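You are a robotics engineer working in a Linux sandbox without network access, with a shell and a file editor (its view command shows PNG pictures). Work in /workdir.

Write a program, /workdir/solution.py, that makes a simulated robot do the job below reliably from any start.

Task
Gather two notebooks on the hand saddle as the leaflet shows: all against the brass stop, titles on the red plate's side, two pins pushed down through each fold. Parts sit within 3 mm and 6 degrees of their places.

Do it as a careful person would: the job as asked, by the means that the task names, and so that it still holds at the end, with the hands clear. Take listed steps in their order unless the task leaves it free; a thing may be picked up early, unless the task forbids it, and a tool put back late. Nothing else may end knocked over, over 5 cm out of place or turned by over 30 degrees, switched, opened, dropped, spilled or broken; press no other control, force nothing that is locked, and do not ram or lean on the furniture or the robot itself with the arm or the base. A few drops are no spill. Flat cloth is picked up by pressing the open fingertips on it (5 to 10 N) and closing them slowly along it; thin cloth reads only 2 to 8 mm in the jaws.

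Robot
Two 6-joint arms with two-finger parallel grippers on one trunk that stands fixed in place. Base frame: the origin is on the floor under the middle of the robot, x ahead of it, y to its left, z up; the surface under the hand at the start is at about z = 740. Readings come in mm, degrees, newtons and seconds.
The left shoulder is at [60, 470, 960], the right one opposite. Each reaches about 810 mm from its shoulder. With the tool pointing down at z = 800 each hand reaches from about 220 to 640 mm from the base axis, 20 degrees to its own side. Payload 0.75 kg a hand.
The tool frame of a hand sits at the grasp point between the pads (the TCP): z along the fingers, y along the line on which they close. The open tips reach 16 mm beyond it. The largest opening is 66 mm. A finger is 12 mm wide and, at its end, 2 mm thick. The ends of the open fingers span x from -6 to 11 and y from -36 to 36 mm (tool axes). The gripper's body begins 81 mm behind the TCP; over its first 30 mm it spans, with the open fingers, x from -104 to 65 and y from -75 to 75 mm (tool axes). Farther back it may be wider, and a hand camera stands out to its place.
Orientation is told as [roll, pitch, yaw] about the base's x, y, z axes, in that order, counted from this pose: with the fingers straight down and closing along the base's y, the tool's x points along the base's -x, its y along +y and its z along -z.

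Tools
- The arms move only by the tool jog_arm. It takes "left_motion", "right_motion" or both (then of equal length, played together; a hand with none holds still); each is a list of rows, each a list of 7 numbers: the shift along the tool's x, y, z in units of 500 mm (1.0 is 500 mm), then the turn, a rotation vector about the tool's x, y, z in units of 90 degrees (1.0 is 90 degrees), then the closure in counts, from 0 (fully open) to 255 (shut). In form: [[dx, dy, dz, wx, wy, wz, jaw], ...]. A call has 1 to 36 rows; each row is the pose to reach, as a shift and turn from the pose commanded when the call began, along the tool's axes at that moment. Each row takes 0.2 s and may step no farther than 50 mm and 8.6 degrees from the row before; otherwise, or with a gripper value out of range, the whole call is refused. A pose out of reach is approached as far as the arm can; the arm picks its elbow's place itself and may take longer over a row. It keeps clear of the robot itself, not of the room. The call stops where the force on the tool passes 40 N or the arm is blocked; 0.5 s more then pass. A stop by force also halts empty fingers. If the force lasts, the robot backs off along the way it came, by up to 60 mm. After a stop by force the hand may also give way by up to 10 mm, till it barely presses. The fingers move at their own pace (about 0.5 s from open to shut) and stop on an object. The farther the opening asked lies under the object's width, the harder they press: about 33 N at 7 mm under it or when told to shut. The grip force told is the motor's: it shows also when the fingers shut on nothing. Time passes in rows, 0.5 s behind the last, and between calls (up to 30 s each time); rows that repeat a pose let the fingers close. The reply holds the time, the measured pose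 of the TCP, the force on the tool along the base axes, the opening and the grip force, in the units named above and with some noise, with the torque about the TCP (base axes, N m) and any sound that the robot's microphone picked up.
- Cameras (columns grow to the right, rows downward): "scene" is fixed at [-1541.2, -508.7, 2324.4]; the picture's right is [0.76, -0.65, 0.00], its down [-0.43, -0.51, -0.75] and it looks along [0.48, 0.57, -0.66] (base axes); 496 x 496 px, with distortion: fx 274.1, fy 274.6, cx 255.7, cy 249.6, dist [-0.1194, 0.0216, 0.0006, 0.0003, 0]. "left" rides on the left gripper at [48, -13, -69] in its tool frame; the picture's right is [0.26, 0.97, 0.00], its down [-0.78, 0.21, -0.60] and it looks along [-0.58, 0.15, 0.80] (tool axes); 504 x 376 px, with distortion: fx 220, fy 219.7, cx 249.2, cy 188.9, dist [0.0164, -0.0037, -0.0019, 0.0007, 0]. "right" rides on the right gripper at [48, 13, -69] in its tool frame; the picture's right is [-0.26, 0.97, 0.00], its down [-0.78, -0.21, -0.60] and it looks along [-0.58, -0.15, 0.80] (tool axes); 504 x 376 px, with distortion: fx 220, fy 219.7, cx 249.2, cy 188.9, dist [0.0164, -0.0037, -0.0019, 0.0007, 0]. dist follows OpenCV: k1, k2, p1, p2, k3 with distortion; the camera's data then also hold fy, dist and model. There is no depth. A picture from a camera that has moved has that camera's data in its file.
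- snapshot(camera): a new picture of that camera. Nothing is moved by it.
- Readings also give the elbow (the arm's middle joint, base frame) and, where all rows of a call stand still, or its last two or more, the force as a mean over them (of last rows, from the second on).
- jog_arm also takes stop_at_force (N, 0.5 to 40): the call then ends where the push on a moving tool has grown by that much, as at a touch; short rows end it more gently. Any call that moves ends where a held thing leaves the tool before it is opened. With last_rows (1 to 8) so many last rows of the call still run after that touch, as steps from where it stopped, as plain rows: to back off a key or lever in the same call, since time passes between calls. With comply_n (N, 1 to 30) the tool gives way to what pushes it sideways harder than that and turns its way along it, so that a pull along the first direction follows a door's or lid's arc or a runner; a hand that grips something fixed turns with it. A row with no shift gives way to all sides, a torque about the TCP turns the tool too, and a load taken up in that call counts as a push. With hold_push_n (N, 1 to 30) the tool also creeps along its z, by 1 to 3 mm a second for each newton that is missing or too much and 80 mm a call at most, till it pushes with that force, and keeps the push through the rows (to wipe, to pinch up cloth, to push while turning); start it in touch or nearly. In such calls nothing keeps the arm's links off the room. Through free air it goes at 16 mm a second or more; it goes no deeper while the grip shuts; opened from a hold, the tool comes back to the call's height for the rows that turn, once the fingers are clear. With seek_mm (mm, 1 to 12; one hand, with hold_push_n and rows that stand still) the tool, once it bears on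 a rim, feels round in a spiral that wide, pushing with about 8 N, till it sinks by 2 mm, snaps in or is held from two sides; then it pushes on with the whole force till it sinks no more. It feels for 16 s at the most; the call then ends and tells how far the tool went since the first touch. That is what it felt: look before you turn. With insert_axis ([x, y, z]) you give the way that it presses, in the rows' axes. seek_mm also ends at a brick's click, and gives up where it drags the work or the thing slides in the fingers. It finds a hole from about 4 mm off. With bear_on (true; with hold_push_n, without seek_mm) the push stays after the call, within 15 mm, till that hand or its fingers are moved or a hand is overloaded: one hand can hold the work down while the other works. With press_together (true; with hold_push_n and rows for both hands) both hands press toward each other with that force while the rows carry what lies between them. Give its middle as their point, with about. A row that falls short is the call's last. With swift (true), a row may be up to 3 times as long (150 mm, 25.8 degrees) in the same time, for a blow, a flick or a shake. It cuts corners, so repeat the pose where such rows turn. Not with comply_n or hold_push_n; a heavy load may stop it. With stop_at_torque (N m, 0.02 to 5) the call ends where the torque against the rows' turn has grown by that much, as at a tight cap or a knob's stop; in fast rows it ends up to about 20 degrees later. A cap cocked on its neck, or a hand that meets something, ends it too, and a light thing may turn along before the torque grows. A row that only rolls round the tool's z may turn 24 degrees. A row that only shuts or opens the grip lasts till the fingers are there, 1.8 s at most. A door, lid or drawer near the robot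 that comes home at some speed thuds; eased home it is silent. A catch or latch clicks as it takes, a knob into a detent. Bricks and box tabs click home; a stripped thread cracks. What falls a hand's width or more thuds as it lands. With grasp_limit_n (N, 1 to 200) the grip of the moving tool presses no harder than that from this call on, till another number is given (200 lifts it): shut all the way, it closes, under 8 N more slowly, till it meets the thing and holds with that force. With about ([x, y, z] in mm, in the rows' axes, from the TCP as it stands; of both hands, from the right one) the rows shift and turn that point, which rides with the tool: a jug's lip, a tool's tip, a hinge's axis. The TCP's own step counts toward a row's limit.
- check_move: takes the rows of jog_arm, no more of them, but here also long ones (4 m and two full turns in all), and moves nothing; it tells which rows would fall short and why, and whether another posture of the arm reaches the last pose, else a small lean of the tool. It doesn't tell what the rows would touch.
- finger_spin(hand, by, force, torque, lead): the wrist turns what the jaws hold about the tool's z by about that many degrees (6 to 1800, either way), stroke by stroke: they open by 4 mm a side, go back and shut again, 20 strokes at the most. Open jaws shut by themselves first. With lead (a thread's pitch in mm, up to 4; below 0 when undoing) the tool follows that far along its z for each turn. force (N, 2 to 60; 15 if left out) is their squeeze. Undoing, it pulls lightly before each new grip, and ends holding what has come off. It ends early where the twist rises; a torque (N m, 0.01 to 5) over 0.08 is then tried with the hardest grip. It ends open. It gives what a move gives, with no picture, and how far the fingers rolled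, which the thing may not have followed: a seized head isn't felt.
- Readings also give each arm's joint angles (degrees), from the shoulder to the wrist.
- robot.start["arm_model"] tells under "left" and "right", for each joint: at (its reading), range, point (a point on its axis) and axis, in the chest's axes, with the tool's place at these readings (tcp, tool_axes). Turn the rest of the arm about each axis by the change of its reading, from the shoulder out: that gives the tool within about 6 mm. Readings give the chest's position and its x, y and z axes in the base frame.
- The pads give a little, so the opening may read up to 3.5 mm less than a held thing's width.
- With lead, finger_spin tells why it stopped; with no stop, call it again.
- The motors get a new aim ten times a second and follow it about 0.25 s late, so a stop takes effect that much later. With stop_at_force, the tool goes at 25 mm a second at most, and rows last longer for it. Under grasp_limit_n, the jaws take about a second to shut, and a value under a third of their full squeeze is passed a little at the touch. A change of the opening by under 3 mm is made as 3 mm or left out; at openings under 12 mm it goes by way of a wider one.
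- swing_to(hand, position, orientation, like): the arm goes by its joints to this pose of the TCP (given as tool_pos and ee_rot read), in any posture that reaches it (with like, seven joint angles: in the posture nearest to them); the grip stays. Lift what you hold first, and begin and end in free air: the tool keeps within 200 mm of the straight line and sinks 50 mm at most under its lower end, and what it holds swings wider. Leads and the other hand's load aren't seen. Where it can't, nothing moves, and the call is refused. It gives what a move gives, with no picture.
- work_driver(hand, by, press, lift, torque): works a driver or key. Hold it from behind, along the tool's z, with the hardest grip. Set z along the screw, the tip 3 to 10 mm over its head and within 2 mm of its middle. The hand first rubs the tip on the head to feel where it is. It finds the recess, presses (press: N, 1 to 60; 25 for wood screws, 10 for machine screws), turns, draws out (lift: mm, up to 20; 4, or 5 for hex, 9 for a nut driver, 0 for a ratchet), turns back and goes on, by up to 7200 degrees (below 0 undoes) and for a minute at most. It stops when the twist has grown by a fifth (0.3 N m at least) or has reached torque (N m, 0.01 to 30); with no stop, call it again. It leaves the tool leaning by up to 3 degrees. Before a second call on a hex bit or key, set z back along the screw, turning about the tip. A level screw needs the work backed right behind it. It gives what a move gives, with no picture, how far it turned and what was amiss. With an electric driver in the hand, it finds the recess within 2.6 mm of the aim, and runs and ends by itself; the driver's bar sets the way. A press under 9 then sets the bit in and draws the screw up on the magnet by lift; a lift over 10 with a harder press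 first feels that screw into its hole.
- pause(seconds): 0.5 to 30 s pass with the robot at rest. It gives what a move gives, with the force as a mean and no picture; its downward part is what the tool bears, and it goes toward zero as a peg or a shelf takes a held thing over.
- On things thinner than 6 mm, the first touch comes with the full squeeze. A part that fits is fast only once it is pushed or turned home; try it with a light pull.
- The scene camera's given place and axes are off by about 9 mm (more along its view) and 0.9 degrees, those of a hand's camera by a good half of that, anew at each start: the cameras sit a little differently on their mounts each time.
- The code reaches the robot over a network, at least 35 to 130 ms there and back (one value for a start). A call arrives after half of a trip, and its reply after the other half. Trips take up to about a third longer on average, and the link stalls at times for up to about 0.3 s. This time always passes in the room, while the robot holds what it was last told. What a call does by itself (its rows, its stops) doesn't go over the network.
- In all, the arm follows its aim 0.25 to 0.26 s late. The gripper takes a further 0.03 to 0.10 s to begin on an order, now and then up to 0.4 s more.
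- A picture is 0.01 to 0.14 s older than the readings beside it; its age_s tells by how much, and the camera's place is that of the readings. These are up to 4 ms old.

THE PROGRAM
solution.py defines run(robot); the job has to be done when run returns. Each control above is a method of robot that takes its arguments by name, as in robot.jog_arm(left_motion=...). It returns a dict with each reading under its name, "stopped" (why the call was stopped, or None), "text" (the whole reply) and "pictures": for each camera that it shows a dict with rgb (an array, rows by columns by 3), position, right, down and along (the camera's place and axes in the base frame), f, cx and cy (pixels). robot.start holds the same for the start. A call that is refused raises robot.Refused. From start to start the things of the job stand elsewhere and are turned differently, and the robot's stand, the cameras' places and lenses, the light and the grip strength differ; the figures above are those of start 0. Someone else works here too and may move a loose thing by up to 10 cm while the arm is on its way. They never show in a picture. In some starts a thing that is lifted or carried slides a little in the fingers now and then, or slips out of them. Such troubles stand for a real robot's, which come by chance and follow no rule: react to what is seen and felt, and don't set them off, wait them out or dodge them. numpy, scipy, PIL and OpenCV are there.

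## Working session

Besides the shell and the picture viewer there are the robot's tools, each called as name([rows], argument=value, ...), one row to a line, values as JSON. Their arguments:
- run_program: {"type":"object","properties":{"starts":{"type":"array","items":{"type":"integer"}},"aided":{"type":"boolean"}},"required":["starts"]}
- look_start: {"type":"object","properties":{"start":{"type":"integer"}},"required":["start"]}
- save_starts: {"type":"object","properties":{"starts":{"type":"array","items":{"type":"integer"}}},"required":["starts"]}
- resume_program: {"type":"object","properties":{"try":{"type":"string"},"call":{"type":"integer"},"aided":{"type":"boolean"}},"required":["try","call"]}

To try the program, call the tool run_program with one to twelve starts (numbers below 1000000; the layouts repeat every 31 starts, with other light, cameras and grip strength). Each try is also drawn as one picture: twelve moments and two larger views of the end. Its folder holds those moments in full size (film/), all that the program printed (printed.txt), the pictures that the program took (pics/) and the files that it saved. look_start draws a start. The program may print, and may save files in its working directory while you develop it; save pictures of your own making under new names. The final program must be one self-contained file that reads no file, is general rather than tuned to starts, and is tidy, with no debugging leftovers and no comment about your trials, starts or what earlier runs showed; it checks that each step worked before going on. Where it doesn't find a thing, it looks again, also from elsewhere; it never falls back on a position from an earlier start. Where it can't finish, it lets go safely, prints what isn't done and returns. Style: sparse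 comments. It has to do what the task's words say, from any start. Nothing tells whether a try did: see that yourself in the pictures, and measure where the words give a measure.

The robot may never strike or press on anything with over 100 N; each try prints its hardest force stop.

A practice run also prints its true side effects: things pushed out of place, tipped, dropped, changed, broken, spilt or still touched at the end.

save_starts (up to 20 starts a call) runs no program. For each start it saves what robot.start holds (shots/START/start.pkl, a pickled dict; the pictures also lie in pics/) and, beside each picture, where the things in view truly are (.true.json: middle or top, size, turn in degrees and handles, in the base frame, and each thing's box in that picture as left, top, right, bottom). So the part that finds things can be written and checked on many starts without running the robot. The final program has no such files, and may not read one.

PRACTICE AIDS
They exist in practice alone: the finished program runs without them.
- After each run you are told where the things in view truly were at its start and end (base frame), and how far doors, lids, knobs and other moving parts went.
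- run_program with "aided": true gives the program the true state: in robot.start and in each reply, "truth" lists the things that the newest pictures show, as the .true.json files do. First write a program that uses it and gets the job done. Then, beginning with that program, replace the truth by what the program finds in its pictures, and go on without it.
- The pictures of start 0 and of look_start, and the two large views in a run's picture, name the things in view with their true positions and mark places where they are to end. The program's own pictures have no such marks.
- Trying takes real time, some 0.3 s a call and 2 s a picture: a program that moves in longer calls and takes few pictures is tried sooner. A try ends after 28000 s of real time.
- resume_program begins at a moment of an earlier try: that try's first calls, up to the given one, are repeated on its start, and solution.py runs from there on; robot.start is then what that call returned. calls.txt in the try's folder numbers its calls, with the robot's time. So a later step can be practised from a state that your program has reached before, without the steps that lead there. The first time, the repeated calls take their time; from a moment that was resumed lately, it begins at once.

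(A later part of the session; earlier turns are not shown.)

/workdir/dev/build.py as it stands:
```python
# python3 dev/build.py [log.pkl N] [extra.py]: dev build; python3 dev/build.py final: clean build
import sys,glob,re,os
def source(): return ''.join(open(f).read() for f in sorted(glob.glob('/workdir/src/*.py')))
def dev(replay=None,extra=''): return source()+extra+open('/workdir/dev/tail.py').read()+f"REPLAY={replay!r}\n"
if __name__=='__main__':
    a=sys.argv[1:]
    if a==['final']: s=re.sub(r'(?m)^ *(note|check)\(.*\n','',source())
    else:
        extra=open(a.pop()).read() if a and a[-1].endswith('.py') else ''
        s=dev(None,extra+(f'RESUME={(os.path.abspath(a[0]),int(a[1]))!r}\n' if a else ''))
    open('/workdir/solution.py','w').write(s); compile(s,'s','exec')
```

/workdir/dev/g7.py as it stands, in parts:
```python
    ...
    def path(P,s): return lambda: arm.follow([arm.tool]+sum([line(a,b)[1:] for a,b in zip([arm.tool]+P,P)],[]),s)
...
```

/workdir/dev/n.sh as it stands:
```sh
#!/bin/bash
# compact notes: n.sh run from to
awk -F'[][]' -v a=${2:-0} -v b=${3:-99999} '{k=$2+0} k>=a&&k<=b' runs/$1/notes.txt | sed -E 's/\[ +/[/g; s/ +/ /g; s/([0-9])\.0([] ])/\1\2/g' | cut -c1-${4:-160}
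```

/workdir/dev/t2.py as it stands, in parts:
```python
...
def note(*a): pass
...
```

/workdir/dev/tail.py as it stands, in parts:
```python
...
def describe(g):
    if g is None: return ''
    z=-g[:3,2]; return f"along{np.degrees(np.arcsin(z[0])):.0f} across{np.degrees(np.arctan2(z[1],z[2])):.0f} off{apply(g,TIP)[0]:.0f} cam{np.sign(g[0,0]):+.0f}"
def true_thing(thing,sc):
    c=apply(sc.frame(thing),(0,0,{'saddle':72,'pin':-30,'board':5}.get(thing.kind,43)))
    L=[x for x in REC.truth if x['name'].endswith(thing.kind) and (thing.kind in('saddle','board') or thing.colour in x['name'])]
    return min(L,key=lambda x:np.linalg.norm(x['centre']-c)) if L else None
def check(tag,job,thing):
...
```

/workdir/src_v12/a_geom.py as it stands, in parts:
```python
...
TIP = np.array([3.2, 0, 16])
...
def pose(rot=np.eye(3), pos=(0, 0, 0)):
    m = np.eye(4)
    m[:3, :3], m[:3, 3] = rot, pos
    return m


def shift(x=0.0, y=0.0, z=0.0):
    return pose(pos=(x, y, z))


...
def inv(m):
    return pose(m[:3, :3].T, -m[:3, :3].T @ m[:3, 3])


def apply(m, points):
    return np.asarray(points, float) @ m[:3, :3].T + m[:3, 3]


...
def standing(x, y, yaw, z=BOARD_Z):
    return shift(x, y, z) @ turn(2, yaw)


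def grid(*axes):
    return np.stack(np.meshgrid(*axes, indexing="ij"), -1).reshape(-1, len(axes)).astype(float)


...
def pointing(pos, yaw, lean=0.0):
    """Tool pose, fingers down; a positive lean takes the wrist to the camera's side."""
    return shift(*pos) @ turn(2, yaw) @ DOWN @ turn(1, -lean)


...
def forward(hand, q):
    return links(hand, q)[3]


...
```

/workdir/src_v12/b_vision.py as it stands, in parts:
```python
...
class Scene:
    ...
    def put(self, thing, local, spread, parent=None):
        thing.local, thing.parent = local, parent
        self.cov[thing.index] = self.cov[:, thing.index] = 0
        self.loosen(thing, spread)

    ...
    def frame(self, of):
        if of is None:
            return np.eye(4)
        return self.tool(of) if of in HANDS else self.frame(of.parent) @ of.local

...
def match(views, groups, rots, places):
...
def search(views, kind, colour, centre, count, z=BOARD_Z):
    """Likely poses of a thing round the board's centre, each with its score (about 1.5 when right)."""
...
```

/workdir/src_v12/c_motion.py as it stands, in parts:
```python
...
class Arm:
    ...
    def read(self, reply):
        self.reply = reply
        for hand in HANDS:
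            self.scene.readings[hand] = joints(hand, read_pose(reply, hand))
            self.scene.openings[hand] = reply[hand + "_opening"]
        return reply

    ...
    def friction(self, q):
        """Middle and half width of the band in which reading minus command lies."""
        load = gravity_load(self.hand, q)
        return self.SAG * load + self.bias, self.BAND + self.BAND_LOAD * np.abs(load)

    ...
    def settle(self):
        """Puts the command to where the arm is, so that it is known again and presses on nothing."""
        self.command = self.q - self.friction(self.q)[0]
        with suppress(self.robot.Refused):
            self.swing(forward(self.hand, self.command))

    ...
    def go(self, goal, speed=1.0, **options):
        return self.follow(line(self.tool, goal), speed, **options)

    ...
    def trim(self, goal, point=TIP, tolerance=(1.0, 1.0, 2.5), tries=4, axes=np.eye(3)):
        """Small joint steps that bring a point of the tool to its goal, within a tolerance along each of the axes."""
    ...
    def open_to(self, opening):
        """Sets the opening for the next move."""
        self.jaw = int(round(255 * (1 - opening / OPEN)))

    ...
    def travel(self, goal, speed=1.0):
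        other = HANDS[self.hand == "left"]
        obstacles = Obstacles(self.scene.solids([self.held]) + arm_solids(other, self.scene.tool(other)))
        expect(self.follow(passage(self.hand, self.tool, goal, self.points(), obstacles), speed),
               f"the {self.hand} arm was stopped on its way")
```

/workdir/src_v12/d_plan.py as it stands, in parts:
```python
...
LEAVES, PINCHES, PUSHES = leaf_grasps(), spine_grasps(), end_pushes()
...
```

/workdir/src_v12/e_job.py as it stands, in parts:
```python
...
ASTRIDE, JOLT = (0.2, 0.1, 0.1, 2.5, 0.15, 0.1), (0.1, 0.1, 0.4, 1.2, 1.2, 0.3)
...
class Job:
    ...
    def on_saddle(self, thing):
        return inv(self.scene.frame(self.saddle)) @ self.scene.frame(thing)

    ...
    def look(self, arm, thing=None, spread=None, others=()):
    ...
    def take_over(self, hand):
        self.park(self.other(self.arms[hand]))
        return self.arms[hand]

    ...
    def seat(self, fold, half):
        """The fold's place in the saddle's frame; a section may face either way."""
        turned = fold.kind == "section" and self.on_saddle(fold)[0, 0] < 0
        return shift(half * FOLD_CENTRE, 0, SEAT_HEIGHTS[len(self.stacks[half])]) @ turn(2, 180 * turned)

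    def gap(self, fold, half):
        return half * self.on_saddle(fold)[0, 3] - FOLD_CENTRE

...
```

```bash
cd /workdir; cat dev/rp.py; cat /tmp/z1.py; dev/n.sh 047_start116 185 275 200; dev/n.sh 047_start111 30 86 200
```

```text
# offline replay from the last saved state: [SRC=src_v9] [CROP=n] python3 dev/rp.py scale cols RUN call... [RUN call...] -> overlays
import sys,os,glob,pickle; sys.path[:0]=['/workdir','/workdir/dev']
import build; from ov0 import tile
if os.environ.get('SRC'): build.source=lambda:''.join(open(f).read() for f in sorted(glob.glob(f'/workdir/{os.environ["SRC"]}/*.py')))
def replay(run,n=10**6,want=(),scale=1,crop=None,quiet=False,extra='',dots=True,first=None):
    log=f'/workdir/runs/{run}/log.pkl'; first=min(want) if first is None and want else first
    if first:
        ks=[k for k in pickle.load(open(log,'rb')).get('states',{}) if k<first]
        if ks: extra+=f'RESUME={(log,max(ks))!r}\n'
    G={}; exec(build.dev((log,n),extra),G); ims={}; np=G['np']; cv2=G['cv2']
    if quiet: G['note']=lambda *a:None
    lk=G['Job'].look
    def look(job,arm,thing=None,*a,**k):
        v=lk(job,arm,thing,*a,**k); sc=job.scene; c=len(G['REC'].log); G['JOB']=job; G['VIEW']=v
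        if c in want:
            P=sc.outline(v,[t for t in sc.things if t.tracked or t is thing]).points; px=v.project(P); im=(v.image+(1-v.clear[...,None])*(0,0,40)).clip(0,255).astype(np.uint8)
            if crop:
                a=np.clip(v.project(G["apply"](sc.frame(thing),(0,0,-35*(thing.kind=="pin")))).astype(int)-crop//2,0,v.size-crop); im=im[a[1]:a[1]+crop,a[0]:a[0]+crop]; px=px-a
            im=cv2.resize(im,None,fx=scale,fy=scale,interpolation=cv2.INTER_CUBIC)
            for a in px if dots else (): cv2.circle(im,tuple(((a+.5)*scale*16-8).astype(int)),18,(255,0,255),-1,cv2.LINE_AA,4)
            im=np.ascontiguousarray(im[::-1,::-1]); cv2.putText(im,str(c),(5,20),0,.6,(255,255,0),2); ims[c]=im
        return v
    G['Job'].look=look; G['run'](None)
    return G,[ims[c] for c in want if c in ims]
if __name__=='__main__':
    a=sys.argv; ims=[]; jobs=[]
    for x in a[3:]:
        if 'start' in x: jobs.append((x,[]))
        else: jobs[-1][1].append(int(x))
    for run,want in jobs: ims+=replay(run,max(want),want,float(a[1]),quiet=not os.environ.get('LOUD'),crop=int(os.environ.get('CROP',0)))[1]
    if ims: tile(ims,int(a[2]))
import sys,pickle,re,glob; sys.path[:0]=['.','dev']
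import build; exec(build.dev())
np.set_printoptions(precision=1)
rows=[]
for d in sorted(glob.glob(f'runs/{sys.argv[1]}*')):
    L=pickle.load(open(d+'/log.pkl','rb'))['log']; hand=None; z0=None
    for l in open(d+'/notes.txt'):
        m=re.match(r'\[(\d+)\] (\S+) (.*)',l)
        if not m: continue
        n=int(m[1]); w=m[3].split()
        if m[2]=='slide': hand=w[3]; desc=' '.join(w[5:7])
        if m[2]=='z0': z0=float(w[0])
        if m[2]=='z1':
            k=n-2
            while L[k][0]=='snapshot': k-=1
            if L[n-1][0]!='jog_arm': continue
            a,b=(joints(hand,read_pose(L[j][2],hand)) for j in (k,n-1))
            rows.append((d[-3:],n,hand[0],z0,float(w[0]),float(w[1]),a,b-a,stretch(hand,forward(hand,a)),desc)); z0=None
if len(sys.argv)>2:
  for r in rows[:int(sys.argv[2])]: print(*r[:6],r[6][[1,2,3,4]].round(),r[7],round(r[8]),r[9])
for name,sel in (('long',lambda r:r[3] is None),('short',lambda r:r[3] is not None)):
    R=[r for r in rows if sel(r)]; print(name,len(R),'z1',np.percentile([r[4] for r in R],[5,25,50,75,95]),'short',np.percentile([r[5] for r in R],[5,25,50,75,95]),'q5',np.percentile([r[6][4] for r in R],[5,25,50,75,95]),'dq2',np.percentile([r[7][1] for r in R],[5,25,50,75,95]))
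[185] pick white sup0.96/69 S0.66/68 est[-94.5 -0 84] rpy[0.2 -0.1 0] true[-94.3 -0.4 84] y0 t0
[186] z1 -2.9 15.5 [-8.1 1.5 0.7]
[187] pick white sup1.00/68 S0.85/79 est[-89.7 -0.1 84] rpy[0.1 -0 -0] true[-89.2 0.2 84] y0 t0
[188] z0 -0.5
[189] z1 0.7 6.2 [5.4 -0.7 2.1]
[192] pick white sup1.00/54 S0.91/100 est[-76 -0.1 84] rpy[0 -0 0] true[-76.2 0.3 84] y0 t0
[192] pushed 2.3 reached 6.2 gap 2.0
[194] pick white sup1.00/61 S0.92/103 est[-75.8 -0.1 84] rpy[0.1 -0.1 0.1] true[-76.2 0.3 84] y0 t0
[194] z0 0.4
[195] z1 -0 9.5 [-4 5.7 9]
[198] pick white sup1.00/56 S0.89/102 est[-75.8 -0.1 84] rpy[0 -0 0] true[-76.2 0.3 84] y0 t0
[198] pushed 2.3 reached 9.5 gap 1.8
[200] pick white sup1.00/59 S0.89/100 est[-75.7 -0.1 84] rpy[0.2 -0.1 0.1] true[-76.2 0.3 84] y0 t0
[200] z0 0.1
[201] z1 -1.8 10.3 [3.6 2 -0.3]
[204] pick white sup1.00/54 S0.93/103 est[-76.6 -0.1 84] rpy[0 -0 0] true[-77.2 0.4 84] y0 t0
[204] pushed 2.3 reached 10.3 gap 2.6
[206] pick white sup1.00/61 S0.88/101 est[-76.6 -0.1 84] rpy[0.1 -0.1 0.1] true[-77.2 0.4 84] y0 t0
[206] z0 0.3
[207] z1 0.6 8.3 [4.8 2.1 5]
[210] pick white sup1.00/55 S0.89/104 est[-76.1 -0.1 84] rpy[0 -0 0] true[-77.2 0.4 84] y0 t0
[210] pushed 2.3 reached 8.3 gap 2.1
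[211] slide plan white section right 0.2 along23 across-22 off73 cam-1
[214] odd steel0.22/76
[214] pick white sup0.43/42 S0.22/76 est[79.4 -1.4 83.8] rpy[1.2 0 -0] true[175.9 -7.3 75] y-14 t34
[214] TROUBLE the white section is not where it was
[237] survey [2.5, 2.5, 2.5] [1.3, 1.6, 1.2, 1.4, 1.6, 1.6, 1.6, 1.6, 1.5, 1.3, 1.3, 1.4, 1.4]
[237] plan white section 1 None inf True SPINE None
[237] TROUBLE the white section cannot be reached
[255] survey [2.5, 2.5, 2.5] [1.5, 1.6, 1.4, 1.6, 1.6, 1.7, 1.7, 1.6, 1.5, 1.5, 1.5, 1.5, 1.5]
[255] plan white section 1 right 20.2 False SPINE along20 across-0 off-5 cam+1 [-0.1 0 -22.5 359.9 39.2 -0.9]
[257] pick white sup1.00/40 S0.89/66 est[176.6 -7.6 75.2] rpy[-0.1 34.3 -14.4] true[175.9 -7.3 75] y-14 t34
[259] pick white sup1.00/51 S0.83/63 est[177.1 -7.2 75] rpy[-0.1 34.2 -14.3] true[175.9 -7.3 75] y-14 t34
[261] pick white sup1.00/59 S0.83/66 est[177.1 -7.3 75.1] rpy[-0 34.3 -14.4] true[175.9 -7.3 75] y-14 t34
[263] pinch -0.7 -0.1:4.0
[264] lifted 4.0
[264] glide False
[266] held white sup0.98/41 S0.72/53 est[184 -8.4 119.7] rpy[-0.6 23.9 -14.6] true[182.9 -7.8 120] y-14 t23 hand[29.2 0.4 50.6] F[1 0.3 -5.1] o3.9
[268] odd purple0.31/26
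[272] odd wood0.23/22
[272] set white sup1.00/37 S0.71/55 est[359.4 41.5 42.5] rpy[0.1 -0.2 -22.9] true[360.7 40.9 43] y-23 t0
[272] plan white section 1 right 1.7 True LEAF along32 across-20 off65 cam-1 [0 0 0 106 -0 48]
[274] pick white sup1.00/55 S0.00/0 est[359.9 41.7 42.4] rpy[-0.9 -0.9 -22.6] true[360.7 40.9 43] y-23 t0
[30] leaf 0.5
[33] held white sup1.00/58 S0.00/0 est[-269.3 65.5 85.6] rpy[13.4 0.4 -38] true[-269.4 68.5 86] y-39 t12 hand[71 -17.3 40.7] F[2.4 -0.1 -3.9] o0.5
[35] held white sup0.98/57 S0.78/95 est[-103 8.9 184.5] rpy[-22.7 0.7 -0] true[-104 11.1 184] y0 t24 hand[72.3 -16.9 41] F[-13.1 -4 -1] o0.5
[35] saddle 95 0.78
[37] held white sup0.98/56 S0.76/93 est[-106.1 6.9 157.1] rpy[-23.2 0.4 -0.1] true[-107.1 9.4 156] y0 t24 hand[72.1 -17.7 41.1] F[1.1 0.6 2.2] o0.5
[39] held white sup1.00/57 S0.75/93 est[-106.6 7.1 139.4] rpy[-23.6 0.3 -0.1] true[-107.6 8.5 139] y0 t24 hand[71.9 -17 41.1] F[-4.8 -1.2 0.9] o0.5
[43] left white sup0.95/55 S0.75/114 est[-96.6 -0.5 84.1] rpy[0.5 0.1 0.1] true[-97.1 0.6 84] y0 t0
[43] slide plan white section right 0.6 along-26 across46 off-74 cam+1
[45] refit 0.61 0.77 39 [0.6 -0 -2.4]
[45] pick white sup0.50/44 S0.77/39 est[-94.2 -0.4 84] rpy[0.4 0.1 0.1] true[-96.2 0.2 84] y0 t0
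[45] TROUBLE the white section is not where it was
[66] survey [2.5, 2.5, 2.4] [1.4, 1.4, 1.6, 1.6, 1.5, 1.6, 1.5, 1.5, 1.4, 1.5, 1.5, 1.5, 1.5]
[66] slide plan white section right 0.6 along-26 across46 off-74 cam+1
[68] pick white sup0.91/47 S0.77/26 est[-95 0.3 84.2] rpy[0.7 -0.3 0.7] true[-96.2 0.2 84] y0 t0
[70] pick white sup1.00/68 S0.64/55 est[-95.2 1.4 84.6] rpy[0.6 -0.2 1] true[-96.2 0.2 84] y0 t0
[71] z1 2.6 15.7 [11.8 3.2 -3.3]
[72] pick white sup0.88/69 S0.62/50 est[-90.4 -0 84] rpy[0 0 0] true[-90.4 0.5 84] y0 t0
[76] z0 -0.2
[82] z1 1.1 0.6 [3 0.9 -2]
[85] pick white sup0.94/34 S0.75/72 est[-74.4 -0.2 84] rpy[0.2 0 0] true[-75.6 0.6 84] y0 t0
[85] pushed 2.3 reached 0.6 gap 0.5
[86] plan white section 1 left 1.8 True LEAF along32 across-20 off65 cam-1 [0 0 0 106 -0 48]
```

```bash
cd /workdir; cat > /tmp/c1.py <<'E'
import sys; sys.path[:0]=['.','dev']
import build; exec(build.dev())
rows = grid((1, -1), (1, -1), (-25, 0, 25), (5, 15, 25, 35, 45), np.arange(-40, 51, 10))
for r,m,c in zip(rows,PUSHES.takes,PUSHES.costs):
    if r[0]==1 and r[1]==1 and r[2]==0 and r[3] in(25,) and r[4] in (-10,0,10,30):
        print(r,describe(m),round(c,1)); print(apply(m,[(-1.7,2.3,16),(-1.7,-2.3,16),(8.1,2.3,16),(8.1,-2.3,16),(3,6,0),(3,-6,0)])-(70,0,86))
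E
OMP_NUM_THREADS=1 OPENBLAS_NUM_THREADS=1 timeout 100 python3 /tmp/c1.py; for r in 042 043 047; do echo $r; grep -h "slide plan white" runs/$r*/notes.txt | awk '{print $8,$9}' | sed 's/-//g' | sort | uniq -c | sort -rn | head -8; done
```

```text
[  1.0   1.0   0.0  25.0 -10.0] along25 across11 off72 cam+1 2.1
[[-0.2  2.4 -0.4]
 [ 4.0  2.4 -2.3]
 [ 0.5 -7.3  1.2]
 [ 4.7 -7.3 -0.8]
 [ 3.5  0.5 16.2]
 [14.4  0.5 11.1]]
[ 1.0  1.0  0.0 25.0  0.0] along25 across-0 off72 cam-1 1.2
[[ 0.0  4.9  0.0]
 [ 4.2  4.9 -1.9]
 [ 0.0 -4.9  0.0]
 [ 4.2 -4.9 -1.9]
 [ 3.4  0.2 16.1]
 [14.3  0.2 11.0]]
[ 1.0  1.0  0.0 25.0 10.0] along25 across-11 off72 cam-1 0.6
[[ 0.5  7.3  1.2]
 [ 4.7  7.3 -0.8]
 [-0.2 -2.4 -0.4]
 [ 4.0 -2.4 -2.3]
 [ 3.5 -0.1 16.3]
 [14.4 -0.1 11.2]]
[ 1.0  1.0  0.0 25.0 30.0] along21 across-32 off73 cam-1 0.1
[[ 2.1  8.5  4.4]
 [ 6.2  8.5  2.5]
 [ 0.0  0.0  0.0]
 [ 4.2  0.0 -1.9]
 [ 3.6 -3.6 16.4]
 [14.5 -3.6 11.4]]
042
     18 along13 across31
043
     19 along21 across32
      2 along23 across22
      1 along16 across53
047
     16 along25 across11
      9 along23 across22
      4 along26 across46
      2 along21 across32
      1 along16 across53
```

```bash
cd /workdir; cat > /tmp/w1.py <<'E'
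import sys,re,glob
for a in sys.argv[1:]:
  for d in sorted(glob.glob(f'runs/{a}*')):
    o=None
    for l in open(d+'/notes.txt'):
        m=re.match(r'\[(\d+)\] (\S+) (.*)',l)
        if not m: continue
        w=m[3].split()
        if m[2] in('slide','plan','pin'):
            if o and 'z0' in o: print(o)
            o=f"{d[5:8]}_{d[14:]} {m[1]} {w[3][0]} {w[5]} {w[6]}:" if m[2]=='slide' and w[1]=='white' and len(w)>6 else None
        elif o:
            if m[2]=='z0': o+=f" z0{w[0]}"
            if m[2]=='z1' and 'z0' in o: o+=f" z1 {w[0]} r{w[1]}"
            if m[2]=='STOPPED': o+=' STOP'
            if m[2]=='TROUBLE': o+=' TROUBLE'
            if m[2]=='pick': t=re.search(r'true\[([^]]*)\]',l); t=t and abs(float(t[1].split()[0]))-74
            if m[2]=='pushed': o+=f" ->{t and round(t,1)} |"
E
python3 /tmp/w1.py 043 047 | cut -c1-200
```

```text
043_100 40 r along-21 across32: z00.8 z1 9.3 r5.1 ->15.1 | TROUBLE TROUBLE
043_100 83 r along-21 across32: z00.9 z1 3.0 r1.8 ->1.1 |
043_100 121 l along-21 across-32: z0-0.2 z1 3.3 r2.5 ->7.1 | z00.7 z1 1.2 r0.1 ->0.0 |
043_101 81 r along21 across-32: z00.7 z1 3.1 r2.0 ->1.0 |
043_101 117 l along21 across32: z0-0.8 z1 2.0 r2.1 ->7.0 | z0-0.7 z1 1.3 r1.5 ->3.0 | z0-0.6 z1 2.0 r2.1 ->0.0 |
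043_103 43 r along21 across-32: z00.2 z1 1.9 r1.1 ->0.0 |
043_103 81 l along21 across32: z00.7 z1 0.9 r1.1 ->0.0 |
043_104 40 r along-21 across32: z0-0.1 z1 8.2 r5.2 ->10.1 | z0-0.2 z1 2.7 r0.6 ->0.6 |
043_104 87 l along21 across32: z0-0.5 z1 2.7 r3.5 ->4.7 | z0-0.2 z1 -0.3 r11.0 ->3.8 | z0-0.2 z1 -0.5 r10.9 ->3.8 | z00.1 z1 -1.1 r13.8 ->3.8 |
043_104 116 l along21 across32: z00.2 z1 -0.4 r3.8 ->3.8 | z0-0.7 z1 -0.0 r1.5 ->0.6 |
043_93 59 r along21 across-32: z00.7 z1 3.9 r8.2 ->11.0 | z00.7 z1 0.6 r1.9 ->1.0 |
043_93 102 l along-21 across-32: z00.3 z1 2.5 r1.8 ->6.0 | z0-0.1 z1 1.5 r1.3 ->0.0 |
043_95 58 r along21 across-32: z01.0 z1 3.8 r2.2 ->7.2 | z0-0.6 z1 2.9 r0.7 ->6.2 | z00.6 z1 6.0 r-2.1 ->4.3 | z0-0.6 z1 5.0 r-0.5 ->3.3 |
043_95 119 l along-23 across-22: z00.4 z1 2.0 r3.5 ->9.3 | z00.2 z1 2.5 r2.0 ->5.2 | z00.0 z1 1.9 r2.2 ->4.2 | z0-0.2 z1 4.5 r0.9 ->0.3 |
043_96 100 r along23 across-22: z0-0.2 z1 0.5 r1.5 ->0.0 |
043_96 135 l along-21 across-32: z01.7 z1 6.2 r5.4 ->8.0 | z00.4 z1 0.1 r7.5 ->2.0 |
043_97 43 r along-21 across32: z0-0.4 z1 1.3 r1.7 ->2.2 | z00.8 z1 1.8 r-0.2 ->-0.8 |
043_97 86 l along21 across32: z00.5 z1 -0.8 r7.2 ->15.3 | z02.0 z1 4.2 r5.9 ->5.2 | z0-0.3 z1 2.5 r2.1 ->2.2 |
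043_98 91 r along-16 across53: z0-0.1 z1 4.4 r0.9 ->10.1 | z0-1.4 z1 2.4 r2.1 ->0.7 |
043_98 138 l along-21 across-32: z0-0.8 z1 8.1 r4.1 ->6.5 | z0-0.5 z1 4.3 r0.4 ->2.1 |
043_99 39 r along-21 across32: z01.4 z1 -1.3 r8.2 ->13.9 | z0-0.3 z1 0.1 r-4.4 ->8.8 | z0-0.7 z1 4.3 r-0.1 ->2.5 |
043_99 104 l along21 across32: z0-0.1 z1 1.5 r0.1 ->4.6 | z0-0.5 z1 0.9 r0.5 ->0.5 |
047_105 68 r along-25 across11: z00.7 z1 1.4 r0.9 ->1.0 |
047_105 120 l along-25 across-11: z0-0.8 z1 1.4 r1.0 ->0.0 |
047_107 152 r along16 across-53: z0-0.4 STOP z1 0.1 r12.2 ->5.3 | z0-0.6 z1 5.0 r0.2 ->3.3 | z0-0.5 z1 5.1 r0.5 TROUBLE
047_109 39 r along-25 across11: z0-0.8 z1 4.3 r-0.4 ->0.0 |
047_109 74 l along25 across11: z0-0.4 z1 1.7 r0.8 ->1.0 |
047_110 41 r along-23 across22: z01.1 z1 3.1 r0.9 ->1.1 |
047_110 80 l along-23 across-22: z00.2 z1 1.4 r0.7 ->2.1 |
047_111 66 r along-26 across46: z0-0.2 z1 1.1 r0.6 ->1.6 |
047_111 109 l along21 across-32: z0-0.2 z1 1.0 r1.5 ->0.2 |
047_112 41 r along-25 across11: z00.6 z1 1.4 r0.4 ->1.1 |
047_112 77 l along-25 across-11: z00.1 STOP z1 3.3 r6.0 ->1.2 |
047_113 61 r along25 across-11: z0-0.5 z1 0.4 r1.1 ->1.1 |
047_113 97 l along25 across11: z0-0.0 z1 1.6 r0.9 ->1.1 |
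047_115 68 r along25 across-11: z00.1 STOP z1 4.9 r-0.7 ->0.0 |
047_115 105 l along25 across11: z0-0.5 z1 0.6 r0.5 ->0.0 |
047_116 64 r along23 across-22: z00.0 STOP z1 1.0 r7.6 ->4.2 | z0-0.3 z1 0.4 r0.2 TROUBLE
047_116 146 r along23 across-22: z0-0.1 z1 1.6 r0.2 ->0.2 |
047_116 181 l along25 across11: z0-0.5 z1 0.7 r6.2 ->2.2 | z00.4 z1 -0.0 r9.5 ->2.2 | z00.1 z1 -1.8 r10.3 ->3.2 | z00.3 z1 0.6 r8.3 ->3.2 |
047_116 294 r along23 across-22: z00.4 z1 0.4 r1.3 ->1.2 |
047_94 131 r along-23 across22: z0-0.8 z1 1.2 r0.1 ->-0.2 |
047_94 168 l along-21 across32: z0-0.2 z1 1.9 r0.7 ->1.7 |
```

```bash
cd /workdir; ls runs | sed 's/_start.*//' | uniq -c | tail -14; cat > /tmp/w2.py <<'E'
import sys,re,glob
for a in sys.argv[1:]:
  for d in sorted(glob.glob(f'runs/{a}*')):
    o=None
    for l in open(d+'/notes.txt'):
        m=re.match(r'\[(\d+)\] (\S+) (.*)',l)
        if not m: continue
        w=m[3].split()
        if m[2] in('slide','plan','pin'):
            if o: print(o)
            o=f"{d[5:8]}_{d[14:]} {m[1]} {w[3][0]} {w[5]} {w[6]}:" if m[2]=='slide' and w[1]=='white' and len(w)>6 else None
        elif o:
            if m[2]=='STOPPED': o+=' STOP'
            if m[2]=='TROUBLE': o+=' TROUBLE'
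            if m[2]=='pick': t=re.search(r'true\[([^]]*)\]',l); t=t and abs(float(t[1].split()[0]))-74
            if m[2]=='pushed': o+=f" {m[3]} ->{t and round(t,1)} |"
E
python3 /tmp/w2.py 040 041 042 | cut -c1-220; grep -n "def slide" -A48 src_v9/e_job.py | sed -n 1,50p
```

```text
      6 034
      3 035
      5 036
      1 037
      1 038
      1 039
      4 040
      1 041
      8 042
     10 043
      1 044
      1 045
      1 046
     10 047
040_32 60 r along-13 across31: 2.3 short 5.2 gap 1.4 ->-0.2 | 2.3 short 2.6 gap 1.6 ->0.7 | 2.3 short 4.2 gap 1.3 ->-0.2 | 2.3 short 4.6 gap 1.6 ->0.7 |
040_32 95 r along-13 across31: 2.3 short 4.2 gap 1.8 ->0.7 | STOP 2.3 short 5.9 gap -0.4 ->-0.2 |
040_32 135 l along-13 across-31: 2.3 short 10.8 gap 5.3 ->5.8 | 1.3 short 1.1 gap 1.7 ->2.7 | 1.3 short 2.5 gap 0.1 ->0.5 |
040_36 63 r along-10 across51: 2.3 short 1.0 gap -0.2 ->0.7 |
040_36 103 l along-13 across-31: 2.3 short 9.8 gap 0.8 ->2.1 |
040_40 62 r along13 across-31: 2.3 short 5.4 gap 4.3 ->-0.6 | 3.3 short 5.9 gap 4.2 ->0.7 | 4.3 short 6.1 gap 4.6 ->0.7 | 5.3 short 17.7 gap 4.9 ->1.6 |
040_40 88 r along13 across-31: 2.3 short 4.2 gap 10.8 ->7.9 | 3.3 short 4.4 gap 3.9 ->0.7 | 3.3 short 7.2 gap 2.7 ->0.3 | 3.3 short 5.6 gap 2.7 ->0.7 |
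040_40 120 r along13 across-31: 2.3 short 3.0 gap 2.3 ->-0.6 | 2.3 short 3.3 gap 1.9 ->0.3 | 2.3 short 4.2 gap 3.0 ->1.6 | 2.3 short 5.1 gap 2.0 ->-0.6 |
040_40 152 r along13 across-31: 2.3 short 2.8 gap 1.9 ->-0.6 | 2.3 short 2.9 gap 2.0 ->-0.6 | 2.3 short 3.9 gap 2.1 ->0.3 | 2.3 short 4.8 gap 1.8 ->-0.6 |
040_40 180 r along13 across-31: 2.3 short 8.2 gap 1.4 ->0.3 | 2.3 short 2.9 gap 2.0 ->0.3 | 2.3 short 5.6 gap 3.6 ->2.6 | 2.3 short 4.7 gap 3.1 ->1.3 |
040_40 211 r along13 across-31: 2.3 short 0.6 gap 1.7 ->0.3 | 2.3 short 3.0 gap 1.7 ->0.3 | 2.3 short 3.4 gap 1.5 ->0.3 | 2.3 short 5.4 gap 2.1 ->0.7 |
040_40 240 r along13 across-31: 2.3 short 2.4 gap 1.8 ->0.7 | 2.3 short 3.5 gap 2.9 ->1.6 | 2.3 short 4.0 gap 1.7 ->0.7 | 2.3 short 7.5 gap 2.6 ->0.7 |
040_40 266 r along13 across-31: 2.3 short 2.9 gap 1.6 ->0.7 | 2.3 short 3.2 gap 2.0 ->0.7 | 2.3 short 4.0 gap 1.6 ->0.7 | 2.3 short 5.2 gap 1.8 ->0.7 |
040_40 293 r along13 across-31: 2.3 short 2.4 gap 1.8 ->0.7 | 2.3 short 3.1 gap 1.6 ->-0.3 | 2.3 short 4.0 gap 1.6 ->0.7 | 2.3 short 4.3 gap 1.5 ->-0.3 |
040_45 101 r along-28 across45: 2.3 short 2.4 gap -0.1 ->0.3 |
040_45 140 l along13 across31: STOP 2.3 short 2.1 gap 0.5 ->1.4 |
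042_46 41 r along-13 across31: 2.3 short 1.9 gap 0.2 ->0.9 |
042_46 74 l along-13 across-31: 2.3 short 1.9 gap -0.2 ->0.3 |
042_47 39 r along-13 across31: 2.3 short 1.5 gap 1.2 ->2.0 | 2.3 short 2.4 gap -0.1 ->0.0 |
042_50 39 r along-13 across31: 2.3 short 3.7 gap 3.6 ->3.2 | 2.3 short 2.7 gap 0.9 ->1.1 |
042_50 77 l along-13 across-31: 2.3 short 3.6 gap 5.6 ->6.2 | 3.3 short 1.8 gap -0.2 ->0.2 |
042_51 56 r along13 across-31: 2.3 short 2.4 gap 0.9 ->1.1 |
042_51 90 l along13 across31: 2.3 short 12.3 gap 1.6 ->2.1 | TROUBLE
042_55 59 r along-13 across31: 2.3 short 10.3 gap -0.3 ->0.7 |
042_55 97 l along13 across31: 2.3 short -0.4 gap 0.1 ->0.7 |
042_59 59 r along13 across-31: 2.3 short 1.2 gap 0.3 ->1.0 |
042_59 92 l along-13 across-31: 2.3 short 0.5 gap -0.3 ->0.0 |
042_63 60 r along-13 across31: TROUBLE
042_63 132 r along-13 across31: 2.3 short 0.5 gap -0.2 ->0.7 |
042_63 165 l along-13 across-31: 2.3 short 0.7 gap -0.2 ->0.5 |
042_71 110 r along13 across-31: TROUBLE
042_71 137 r along13 across-31: 2.3 short 1.9 gap -0.0 ->0.7 |
042_71 168 l along13 across31: 2.3 short 11.0 gap 6.5 ->7.0 | STOP 1.3 short 2.8 gap 1.4 ->1.6 |
327:    def slide(self, fold, half):
328-        """Pushes a fold along the saddle, the fingertips passing just over its end; tells whether it is at the stop."""
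329-        scene, seat = self.scene, self.seat(fold, half)
330-        plan = Planner(scene, fold).carry(scene.frame(fold), [(0, scene.frame(self.saddle) @ seat)], PUSHES, WORST)
331-        note("slide plan", fold, plan.hand, round(plan.cost, 1), describe(plan.grasp))
332-        expect(plan.hand, f"the {fold} cannot be reached")
333-        arm, room = self.take_over(plan.hand), seat[2, 3] + FOLD_HEIGHT - RIDGE_Z
334-        depth = min(room / 2, 6)
335-
336-        def tool(gap, rise=0.0):
337-            return scene.frame(self.saddle) @ shift(half * gap, 0, rise - depth) @ seat @ plan.grasp
338-
339-        def pushed(gap):
340-            """Moves the fingertips in to this gap and tells how far short they stay."""
341-            before = self.gap(fold, half)
342-            arm.go(tool(gap), 0.15, free=False)
343-            short = half * ((arm.tool - tool(gap))[:3, 3] @ scene.frame(self.saddle)[:3, 0])
344-            scene.put(fold, shift(half * np.clip(gap + short, 0.3, before)) @ seat, (0, 0, 0, 1.5, 0, 0), self.saddle)
345-            return short, [half * seat[0, 0] * (before - self.gap(fold, half))]
346-
347-        arm.open_to(0)
348-        arm.travel(tool(max(self.gap(fold, half) + 12, OVERHANG + 8), 30))
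349-        self.sight(arm, fold)
350-        for attempt in range(4):
351-            expect(arm.go(tool(max(self.gap(fold, half) + 7, OVERHANG + 4)), 0.3), f"the way to the {fold} is blocked")
352-            self.sight(arm, fold)
353-            if self.gap(fold, half) > OVERHANG + 6:
354-                self.sight(arm, fold, others=pushed(OVERHANG + 4)[1])
355-            arm.trim(tool(OVERHANG + 4), tolerance=(1.5, 1.5, max(room / 2 - 1.5, 0.8)), tries=6)
356-            note("z0", round((arm.tool - tool(0))[2, 3], 1))
357-            short, unmoved = pushed(-1.5 - 0.7 * attempt)
358-            note("z1", round((arm.tool - tool(0))[2, 3], 1), arm.force)
359-            arm.go(tool(OVERHANG + 4, 25), 0.4, free=False)
360-            self.sight(arm, fold, others=unmoved)
361-            note("pushed", f"{depth:.1f} short {short:.1f} gap {self.gap(fold, half):.1f}")
362-            home = self.gap(fold, half) < min(1.2 + 0.5 * attempt, 2.2)
363-            if home:
364-                break
365-            depth = np.clip(depth + (-1 if short > 8 else 1) * (self.gap(fold, half) > 4), -1, room + 1)
366-        arm.go(raised(arm.tool, 30), 0.6)
367-        return home
368-
369-    def set_down(self, arm, place, way=None):
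370-        thing = arm.held
371-        if way:
372-            expect(arm.follow(line(arm.tool, way[0]) + way[1:], 0.4), f"the {thing} was stopped on its way")
373-        else:
374-            arm.travel(raised(place @ inv(thing.local), 30))
375-        self.look(arm, thing, FOLD_SLIDE)
```

```bash
cd /workdir; dev/n.sh 047_start113 55 76 150; cat > /tmp/x1.py <<'E'

def _true(job,fold):
    t,s=true_thing(fold,job.scene),true_thing(job.saddle,job.scene)
    if not(t and s): return '?'
    return f"{apply(inv(standing(*s['centre'][:2],s['yaw'])),t['centre'])} t{t['tilt']} S{s['centre']}"
def rub(arm, way, axis, force, still=4, speed=3.0):
    R=forward(arm.hand,arm.command)[:3,:3]; n=int(np.linalg.norm(way)/speed)+1
    rows=[[0]*6+[arm.jaw]]*still+[(R.T@way*(k+1)/n/500).tolist()+[0,0,0,arm.jaw] for k in range(n)]
    rows+=rows[-1:]*2
    t0=arm.reply['time']
    arm.read(arm.robot.jog_arm(**{arm.hand+'_motion':rows},hold_push_n=force,insert_axis=(R.T@axis).tolist()))
    note('rub',round(arm.reply['time']-t0,1),arm.force,arm.reply['text'][:200].replace('\n',' ') if force==4 else '')
    arm.command=arm.q-arm.friction(arm.q)[0]
def slide(self,fold,half):
    scene=self.scene; S=lambda:scene.frame(self.saddle)
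    side=-np.sign(S()[0,1]); arm=self.take_over('left' if half*S()[1,0]>0 else 'right'); arm.open_to(0); first=True
    for mode,force,lean,dx in [('top',2,15,-10),('top',5,15,-10),('side',2,35,-8),('side',2,35,12),('side',4,35,-12),('side',1,35,12),('side',1,35,-40),('side',2,35,20),('side',2,35,-28)]:
        normal=np.array([0,0,1.]) if mode=='top' else np.array([0,side*.94,.342])
        point=np.array([0,0,86.]) if mode=='top' else np.array([0,side*8.3,66]); corner=TIP if mode=='top' else np.array([-1.7,0,16])
        def tool(out): 
            F=S()@shift(*self.on_saddle(fold)[:3,3])
            return F@shift(*point+normal*out+(half*20,0,0))@pointing((0,0,0),-90*side,lean)@shift(*-corner)
        if first: arm.travel(tool(30)); first=False
        else: arm.go(tool(20),.5)
        self.look(arm,fold,np.array(ASTRIDE)*3); a=_true(self,fold)
        arm.go(tool(3),.3); p0=apply(inv(S())@arm.tool,corner)
        rub(arm,S()[:3,0]*half*dx,-S()[:3,:3]@normal,force); p1=apply(inv(S())@arm.tool,corner)
        arm.go(pose(pos=S()[:3,:3]@normal*25)@arm.tool,.4,free=False); arm.settle()
        scene.put(fold,shift(half*max(self.gap(fold,half)+(p1-p0)[0]*half,0))@self.seat(fold,half),(0,0,0,6,0,0),self.saddle)
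        self.look(arm,fold,np.array(ASTRIDE)*3); check('x',self,fold)
        print(mode,force,dx,'tip',p0,p1-p0,'|',a,'->',_true(self,fold))
    raise EndOfLog
Job.slide=slide
E
python3 dev/build.py runs/047_start113/log.pkl 61 /tmp/x1.py
```

```text
[55] held white sup1.00/61 S1.00/19 est[106 3.1 141.5] rpy[0.1 -0.1 -0.4] true[106 2.7 142] y-1 t0 hand[73.9 12.3 32.9] F[1 1.3 1.7] o0.3
[57] held white sup1.00/61 S0.56/36 est[105.7 1.7 104.7] rpy[-0.1 -0.2 -0.2] true[106 1.7 105] y-1 t0 hand[73.7 12.7 32.8] F[-4.5 -2.4 1.3] o0.3
[61] left white sup0.98/45 S0.85/68 est[99.2 0.1 84] rpy[-0.1 -0 0] true[99.1 -0.5 84] y0 t0
[61] slide plan white section right 0.6 along25 across-11 off72 cam-1
[63] pick white sup0.98/56 S0.79/68 est[92.8 0.1 84] rpy[0 -0 -0] true[93.1 -0.8 84] y0 t0
[65] pick white sup0.97/75 S0.82/73 est[91 0.2 84] rpy[-0.1 -0.1 -0.1] true[92 0.2 84] y0 t0
[66] z1 -2 15.6 [-7 -5 -1.2]
[67] pick white sup0.99/77 S0.83/82 est[89.2 -0 84] rpy[-0.1 -0 -0.1] true[90 0.1 84] y0 t0
[68] z0 -0.5
[70] z1 0.4 1.1 [2.4 2.2 0]
[73] pick white sup1.00/60 S0.93/107 est[74.7 0.1 84] rpy[-0.1 -0 -0.1] true[75.1 -0.4 84] y0 t0
[73] pushed 2.3 reached 1.1 gap 0.7
[74] plan white section -1 left 1.8 True LEAF along32 across-20 off65 cam-1 [-0 0 180 -106 0 48]
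```

resume_program(try="runs/047_start113", call=61, aided=true)

```text
start 113: the program ran to its end; ended at 190 s after 66 calls; force stops 0; side effects: none; picture: runs/048_start113/film.png
truly, at the start (base frame, mm): gathering saddle middle [501.0, 8.0, 824.0], turned -92.0 degrees; white folded section middle [350.0, 334.0, 795.0], turned -92.0 degrees; white folded section middle [570.0, -374.0, 795.0], turned -16.0 degrees; yellow folded section middle [330.0, -135.0, 795.0], turned -92.0 degrees; yellow folded section middle [569.0, 374.0, 795.0], turned -68.0 degrees; blue folded section middle [454.0, 300.0, 795.0], turned -92.0 degrees; blue folded section middle [302.0, -370.0, 795.0], turned 105.0 degrees; teal folded cover middle [320.0, 153.0, 795.0], turned -80.0 degrees; purple folded cover middle [429.0, -279.0, 795.0], turned -92.0 degrees; red register pin middle [317.0, 40.0, 782.0], turned -92.0 degrees; red register pin middle [314.0, -10.0, 782.0], turned -92.0 degrees; red register pin middle [371.0, 37.0, 782.0], turned -92.0 degrees; red register pin middle [369.0, -13.0, 782.0], turned -92.0 degrees; gathering board middle [441.0, 10.0, 757.0], turned -92.0 degrees
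truly, at the end (base frame, mm): gathering saddle middle [502.0, 8.0, 824.0], turned -92.0 degrees; white folded section middle [350.0, 335.0, 795.0], turned -92.0 degrees; white folded section middle [498.0, -78.0, 836.0], turned -92.0 degrees; yellow folded section middle [330.0, -135.0, 795.0], turned -92.0 degrees; yellow folded section middle [569.0, 374.0, 795.0], turned -68.0 degrees; blue folded section middle [454.0, 300.0, 795.0], turned -92.0 degrees; blue folded section middle [303.0, -370.0, 795.0], turned 105.0 degrees; teal folded cover middle [320.0, 153.0, 795.0], turned -80.0 degrees; purple folded cover middle [429.0, -279.0, 795.0], turned -92.0 degrees; red register pin middle [317.0, 40.0, 782.0], turned -92.0 degrees; red register pin middle [315.0, -10.0, 782.0], turned -92.0 degrees; red register pin middle [372.0, 37.0, 782.0], turned -92.0 degrees; red register pin middle [370.0, -13.0, 782.0], turned -92.0 degrees; gathering board middle [442.0, 10.0, 757.0], turned -92.0 degrees; gathering leaflet middle [783.0, 143.0, 873.0], turned -92.0 degrees; address label middle [519.0, 705.0, 816.0], turned -90.0 degrees
top 2 -10 tip [113.3   0.2 129.7] [-4.5  0.7 -1.0] | [95.1 -0.7 84.0] t0 S[501.0, 8.0, 824.0] -> [92.0  0.2 84.0] t0 S[501.0, 8.0, 824.0]
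top 5 -10 tip [110.5  -1.0 130.1] [-4.6  0.4 -2.0] | [92.0  0.2 84.0] t0 S[501.0, 8.0, 824.0] -> [86.1  0.0 84.0] t0 S[501.0, 8.0, 824.0]
side 2 -8 tip [107.6 -11.7 106.6] [-12.8   1.0  -1.3] | [86.1  0.0 84.0] t0 S[501.0, 8.0, 824.0] -> [86.1  0.0 84.0] t0 S[501.0, 8.0, 824.0]
side 2 12 tip [107.3 -10.0 107.1] [-2.8 -1.8 -9.9] | [86.1  0.0 84.0] t0 S[501.0, 8.0, 824.0] -> [86.1  0.0 84.0] t0 S[501.0, 8.0, 824.0]
side 4 -12 tip [106.6  -9.9 106.9] [-21.5   0.4  -2.2] | [86.1  0.0 84.0] t0 S[501.0, 8.0, 824.0] -> [86.1 -1.0 84.0] t0 S[502.0, 8.0, 824.0]
side 1 12 tip [105.3 -11.1 107.1] [ 2.0 -0.9 -9.5] | [86.1 -1.0 84.0] t0 S[502.0, 8.0, 824.0] -> [86.1 -1.0 84.0] t0 S[502.0, 8.0, 824.0]
side 1 -40 tip [105.6 -10.3 107.3] [-43.6   1.3  -0.3] | [86.1 -1.0 84.0] t0 S[502.0, 8.0, 824.0] -> [86.1 -1.0 84.0] t0 S[502.0, 8.0, 824.0]
side 2 20 tip [105.0  -9.1 107.3] [ -2.1  -4.0 -14.2] | [86.1 -1.0 84.0] t0 S[502.0, 8.0, 824.0] -> [86.1 -1.0 84.0] t0 S[502.0, 8.0, 824.0]
side 2 -28 tip [105.5  -9.0 106.4] [-34.5  -0.7  -1.5] | [86.1 -1.0 84.0] t0 S[502.0, 8.0, 824.0] -> [86.1 -1.0 84.0] t0 S[502.0, 8.0, 824.0]
GOOD 0 bad white[-321 -163   43]a0 white[86 -1 84]a0 yellow[ 149 -167   43]a0 yellow[-368   54   43]a24
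```

```bash
cd /workdir; cat runs/048_start113/notes.txt | cut -c1-260 | head -40; python3 - <<'E'
s=open('/tmp/x1.py').read()
s=s.replace("""[('top',2,15,-10),('top',5,15,-10),('side',2,35,-8),('side',2,35,12),('side',4,35,-12),('side',1,35,12),('side',1,35,-40),('side',2,35,20),('side',2,35,-28)]""",
"""[('top',1,5,-12),('top',3,5,-12),('top',3,5,12),('top',6,5,12),('top',6,5,-12),('top',10,5,12),('top',10,5,-30),('side',1,35,10),('side',3,35,10),('side',1,60,10),('side',3,60,10)]""")
s=s.replace("""        arm.go(tool(3),.3); p0=apply(inv(S())@arm.tool,corner)
        rub(arm,S()[:3,0]*half*dx,-S()[:3,:3]@normal,force); p1=apply(inv(S())@arm.tool,corner)
""","""        arm.go(tool(5),.3); arm.trim(tool(4),corner,(1,1,1)); arm.go(tool(-force),.15,free=False); p0=apply(inv(S())@arm.tool,corner); f0=arm.force
        arm.go(pose(pos=S()[:3,0]*half*dx)@tool(-force),.15,free=False); p1=apply(inv(S())@arm.tool,corner); note(f0,arm.force)
""")
open('/tmp/x1.py','w').write(s)
E
python3 dev/build.py runs/047_start113/log.pkl 61 /tmp/x1.py
```

```text
[65] rub 2.6 [-10.9 -12.2   3.6] 
[66] ASTRAY [ 45.4  41.2  57.3 -14.0  71.8  48.7] [ 44.9  37.9  56.3 -13.9  72.6  48.3]
[69] odd wood0.30/20
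[69] x white sup0.98/90 S0.96/28 est[90.9 -0.4 84.0] rpy[-0.1  0.1 -0.4] true[92.0  0.2 84.0] y0 t0
[73] rub 2.7 [-12.7 -13.7   8.5] 
[74] ASTRAY [ 45.7  41.6  57.0 -14.1  71.9  49.4] [ 45.3  38.0  56.1 -13.9  72.6  48.8]
[77] odd wood0.29/21
[77] x white sup0.99/90 S0.97/37 est[85.8 -0.5 84.1] rpy[-0.1  0.1 -0.4] true[86.1  0.0 84.0] y0 t0
[81] rub 2.5 [-8.5 -7.1  2.2] 
[84] refit 0.54 0.74 70 [-0.7  0.8 -0.6]
[84] x white sup1.00/92 S0.74/70 est[84.8  1.7 84.3] rpy[-0.4 -0.2  0.2] true[86.1  0.0 84.0] y0 t0
[88] rub 2.6 [-6.0  0.8  1.4] 
[91] x white sup0.99/71 S0.81/36 est[84.6  1.5 84.2] rpy[-0.5 -0.2  0.2] true[86.1  0.0 84.0] y0 t0
[95] rub 2.6 [-10.2  -6.5   2.1] time: 148.8 left_tool_pos: [299.5, 430.4, 1076.5] left_ee_rot: [-0.7, 10.3, -72.1] left_wrist_force: [0.2, -0.4, 0.3] left_mean force: [-0.2, -0.16, 0.32] left_wrist_torque: [-0.05, -0.03, -0.01] left
[98] x white sup1.00/91 S0.75/79 est[84.8  1.7 84.3] rpy[-0.4 -0.1  0.2] true[86.1 -1.0 84.0] y0 t0
[102] rub 2.6 [0.1 4.1 0.2] 
[105] x white sup0.99/87 S0.48/21 est[85.1  1.4 84.3] rpy[-0.4 -0.2  0.2] true[86.1 -1.0 84.0] y0 t0
[109] rub 4.6 [-6.8 -8.6  1.1] 
[112] x white sup1.00/77 S0.68/154 est[85.4  1.8 83.8] rpy[-0.6  0.0  0.4] true[86.1 -1.0 84.0] y0 t0
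[116] rub 3.2 [-10.6  -0.7   2.0] 
[119] x white sup0.96/55 S0.75/32 est[84.5  1.3 84.4] rpy[-0.5 -0.1  0.3] true[86.1 -1.0 84.0] y0 t0
[123] rub 3.8 [-8.1 -8.1  1.9] 
[126] x white sup0.98/86 S0.76/140 est[85.2  1.8 84.0] rpy[-0.5 -0.0  0.2] true[86.1 -1.0 84.0] y0 t0
[127] cpu 4
```

resume_program(try="runs/047_start113", call=61, aided=true)

```text
start 113: the program ran to its end; ended at 236 s after 107 calls; force stops 0; side effects: none; picture: runs/049_start113/film.png
truly, at the start (base frame, mm): gathering saddle middle [501.0, 8.0, 824.0], turned -92.0 degrees; white folded section middle [350.0, 334.0, 795.0], turned -92.0 degrees; white folded section middle [570.0, -374.0, 795.0], turned -16.0 degrees; yellow folded section middle [330.0, -135.0, 795.0], turned -92.0 degrees; yellow folded section middle [569.0, 374.0, 795.0], turned -68.0 degrees; blue folded section middle [454.0, 300.0, 795.0], turned -92.0 degrees; blue folded section middle [302.0, -370.0, 795.0], turned 105.0 degrees; teal folded cover middle [320.0, 153.0, 795.0], turned -80.0 degrees; purple folded cover middle [429.0, -279.0, 795.0], turned -92.0 degrees; red register pin middle [317.0, 40.0, 782.0], turned -92.0 degrees; red register pin middle [314.0, -10.0, 782.0], turned -92.0 degrees; red register pin middle [371.0, 37.0, 782.0], turned -92.0 degrees; red register pin middle [369.0, -13.0, 782.0], turned -92.0 degrees; gathering board middle [441.0, 10.0, 757.0], turned -92.0 degrees
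truly, at the end (base frame, mm): gathering saddle middle [502.0, 8.0, 824.0], turned -92.0 degrees; white folded section middle [350.0, 335.0, 795.0], turned -92.0 degrees; white folded section middle [498.0, -67.0, 836.0], turned -92.0 degrees; yellow folded section middle [330.0, -135.0, 795.0], turned -92.0 degrees; yellow folded section middle [569.0, 374.0, 795.0], turned -68.0 degrees; blue folded section middle [454.0, 300.0, 795.0], turned -92.0 degrees; blue folded section middle [303.0, -370.0, 795.0], turned 105.0 degrees; teal folded cover middle [320.0, 153.0, 795.0], turned -80.0 degrees; purple folded cover middle [429.0, -279.0, 795.0], turned -92.0 degrees; red register pin middle [317.0, 40.0, 782.0], turned -92.0 degrees; red register pin middle [315.0, -10.0, 782.0], turned -92.0 degrees; red register pin middle [372.0, 37.0, 782.0], turned -92.0 degrees; red register pin middle [369.0, -13.0, 782.0], turned -92.0 degrees; gathering board middle [442.0, 10.0, 757.0], turned -92.0 degrees; gathering leaflet middle [783.0, 143.0, 873.0], turned -92.0 degrees; address label middle [519.0, 705.0, 816.0], turned -90.0 degrees
top 1 -12 tip [112.1  -0.1 127.6] [-7.1  1.6  0.3] | [93.1 -0.8 84.0] t0 S[501.0, 8.0, 824.0] -> [90.0  0.1 84.0] t0 S[501.0, 8.0, 824.0]
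top 3 -12 tip [109.4   1.0 127.6] [-6.5  0.9  0.1] | [90.0  0.1 84.0] t0 S[501.0, 8.0, 824.0] -> [88.1  0.1 84.0] t0 S[501.0, 8.0, 824.0]
top 3 12 tip [107.2   0.2 127.5] [10.0  0.8  0.3] | [88.1  0.1 84.0] t0 S[501.0, 8.0, 824.0] -> [86.1  0.0 84.0] t0 S[501.0, 8.0, 824.0]
top 6 12 tip [104.1   1.5 127.7] [ 7.1 -0.7  1.2] | [86.1  0.0 84.0] t0 S[501.0, 8.0, 824.0] -> [85.1 -0.0 84.0] t0 S[501.0, 8.0, 824.0]
top 6 -12 tip [104.4   0.8 127.6] [-5.3  2.0  0.2] | [85.1 -0.0 84.0] t0 S[501.0, 8.0, 824.0] -> [82.1 -0.1 84.0] t0 S[501.0, 8.0, 824.0]
top 10 12 tip [101.3   1.9 127.3] [ 5.8 -2.1  0.2] | [82.1 -0.1 84.0] t0 S[501.0, 8.0, 824.0] -> [82.1 -0.1 84.0] t0 S[501.0, 8.0, 824.0]
top 10 -30 tip [101.6   0.7 127.1] [-18.2   9.7  -9.7] | [82.1 -0.1 84.0] t0 S[501.0, 8.0, 824.0] -> [74.1 -1.4 84.0] t0 S[502.0, 8.0, 824.0]
side 1 10 tip [ 91.2 -10.9 104.5] [8.3 0.7 2.1] | [74.1 -1.4 84.0] t0 S[502.0, 8.0, 824.0] -> [74.1 -1.4 84.0] t0 S[502.0, 8.0, 824.0]
side 3 10 tip [ 89.9 -11.0 103.9] [8.3 1.1 3.5] | [74.1 -1.4 84.0] t0 S[502.0, 8.0, 824.0] -> [74.1 -1.4 84.0] t0 S[502.0, 8.0, 824.0]
side 1 10 tip [ 92.1 -10.5 106.3] [6.0 0.8 1.6] | [74.1 -1.4 84.0] t0 S[502.0, 8.0, 824.0] -> [74.1 -1.4 84.0] t0 S[502.0, 8.0, 824.0]
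side 3 10 tip [ 88.3 -10.0 106.7] [9.2 0.4 1.9] | [74.1 -1.4 84.0] t0 S[502.0, 8.0, 824.0] -> [75.1 -1.4 84.0] t0 S[502.0, 8.0, 824.0]
GOOD 1 bad white[-321 -163   43]a0 yellow[ 149 -167   43]a0 yellow[-368   54   43]a24 blue[-290  -58   43]a0
```

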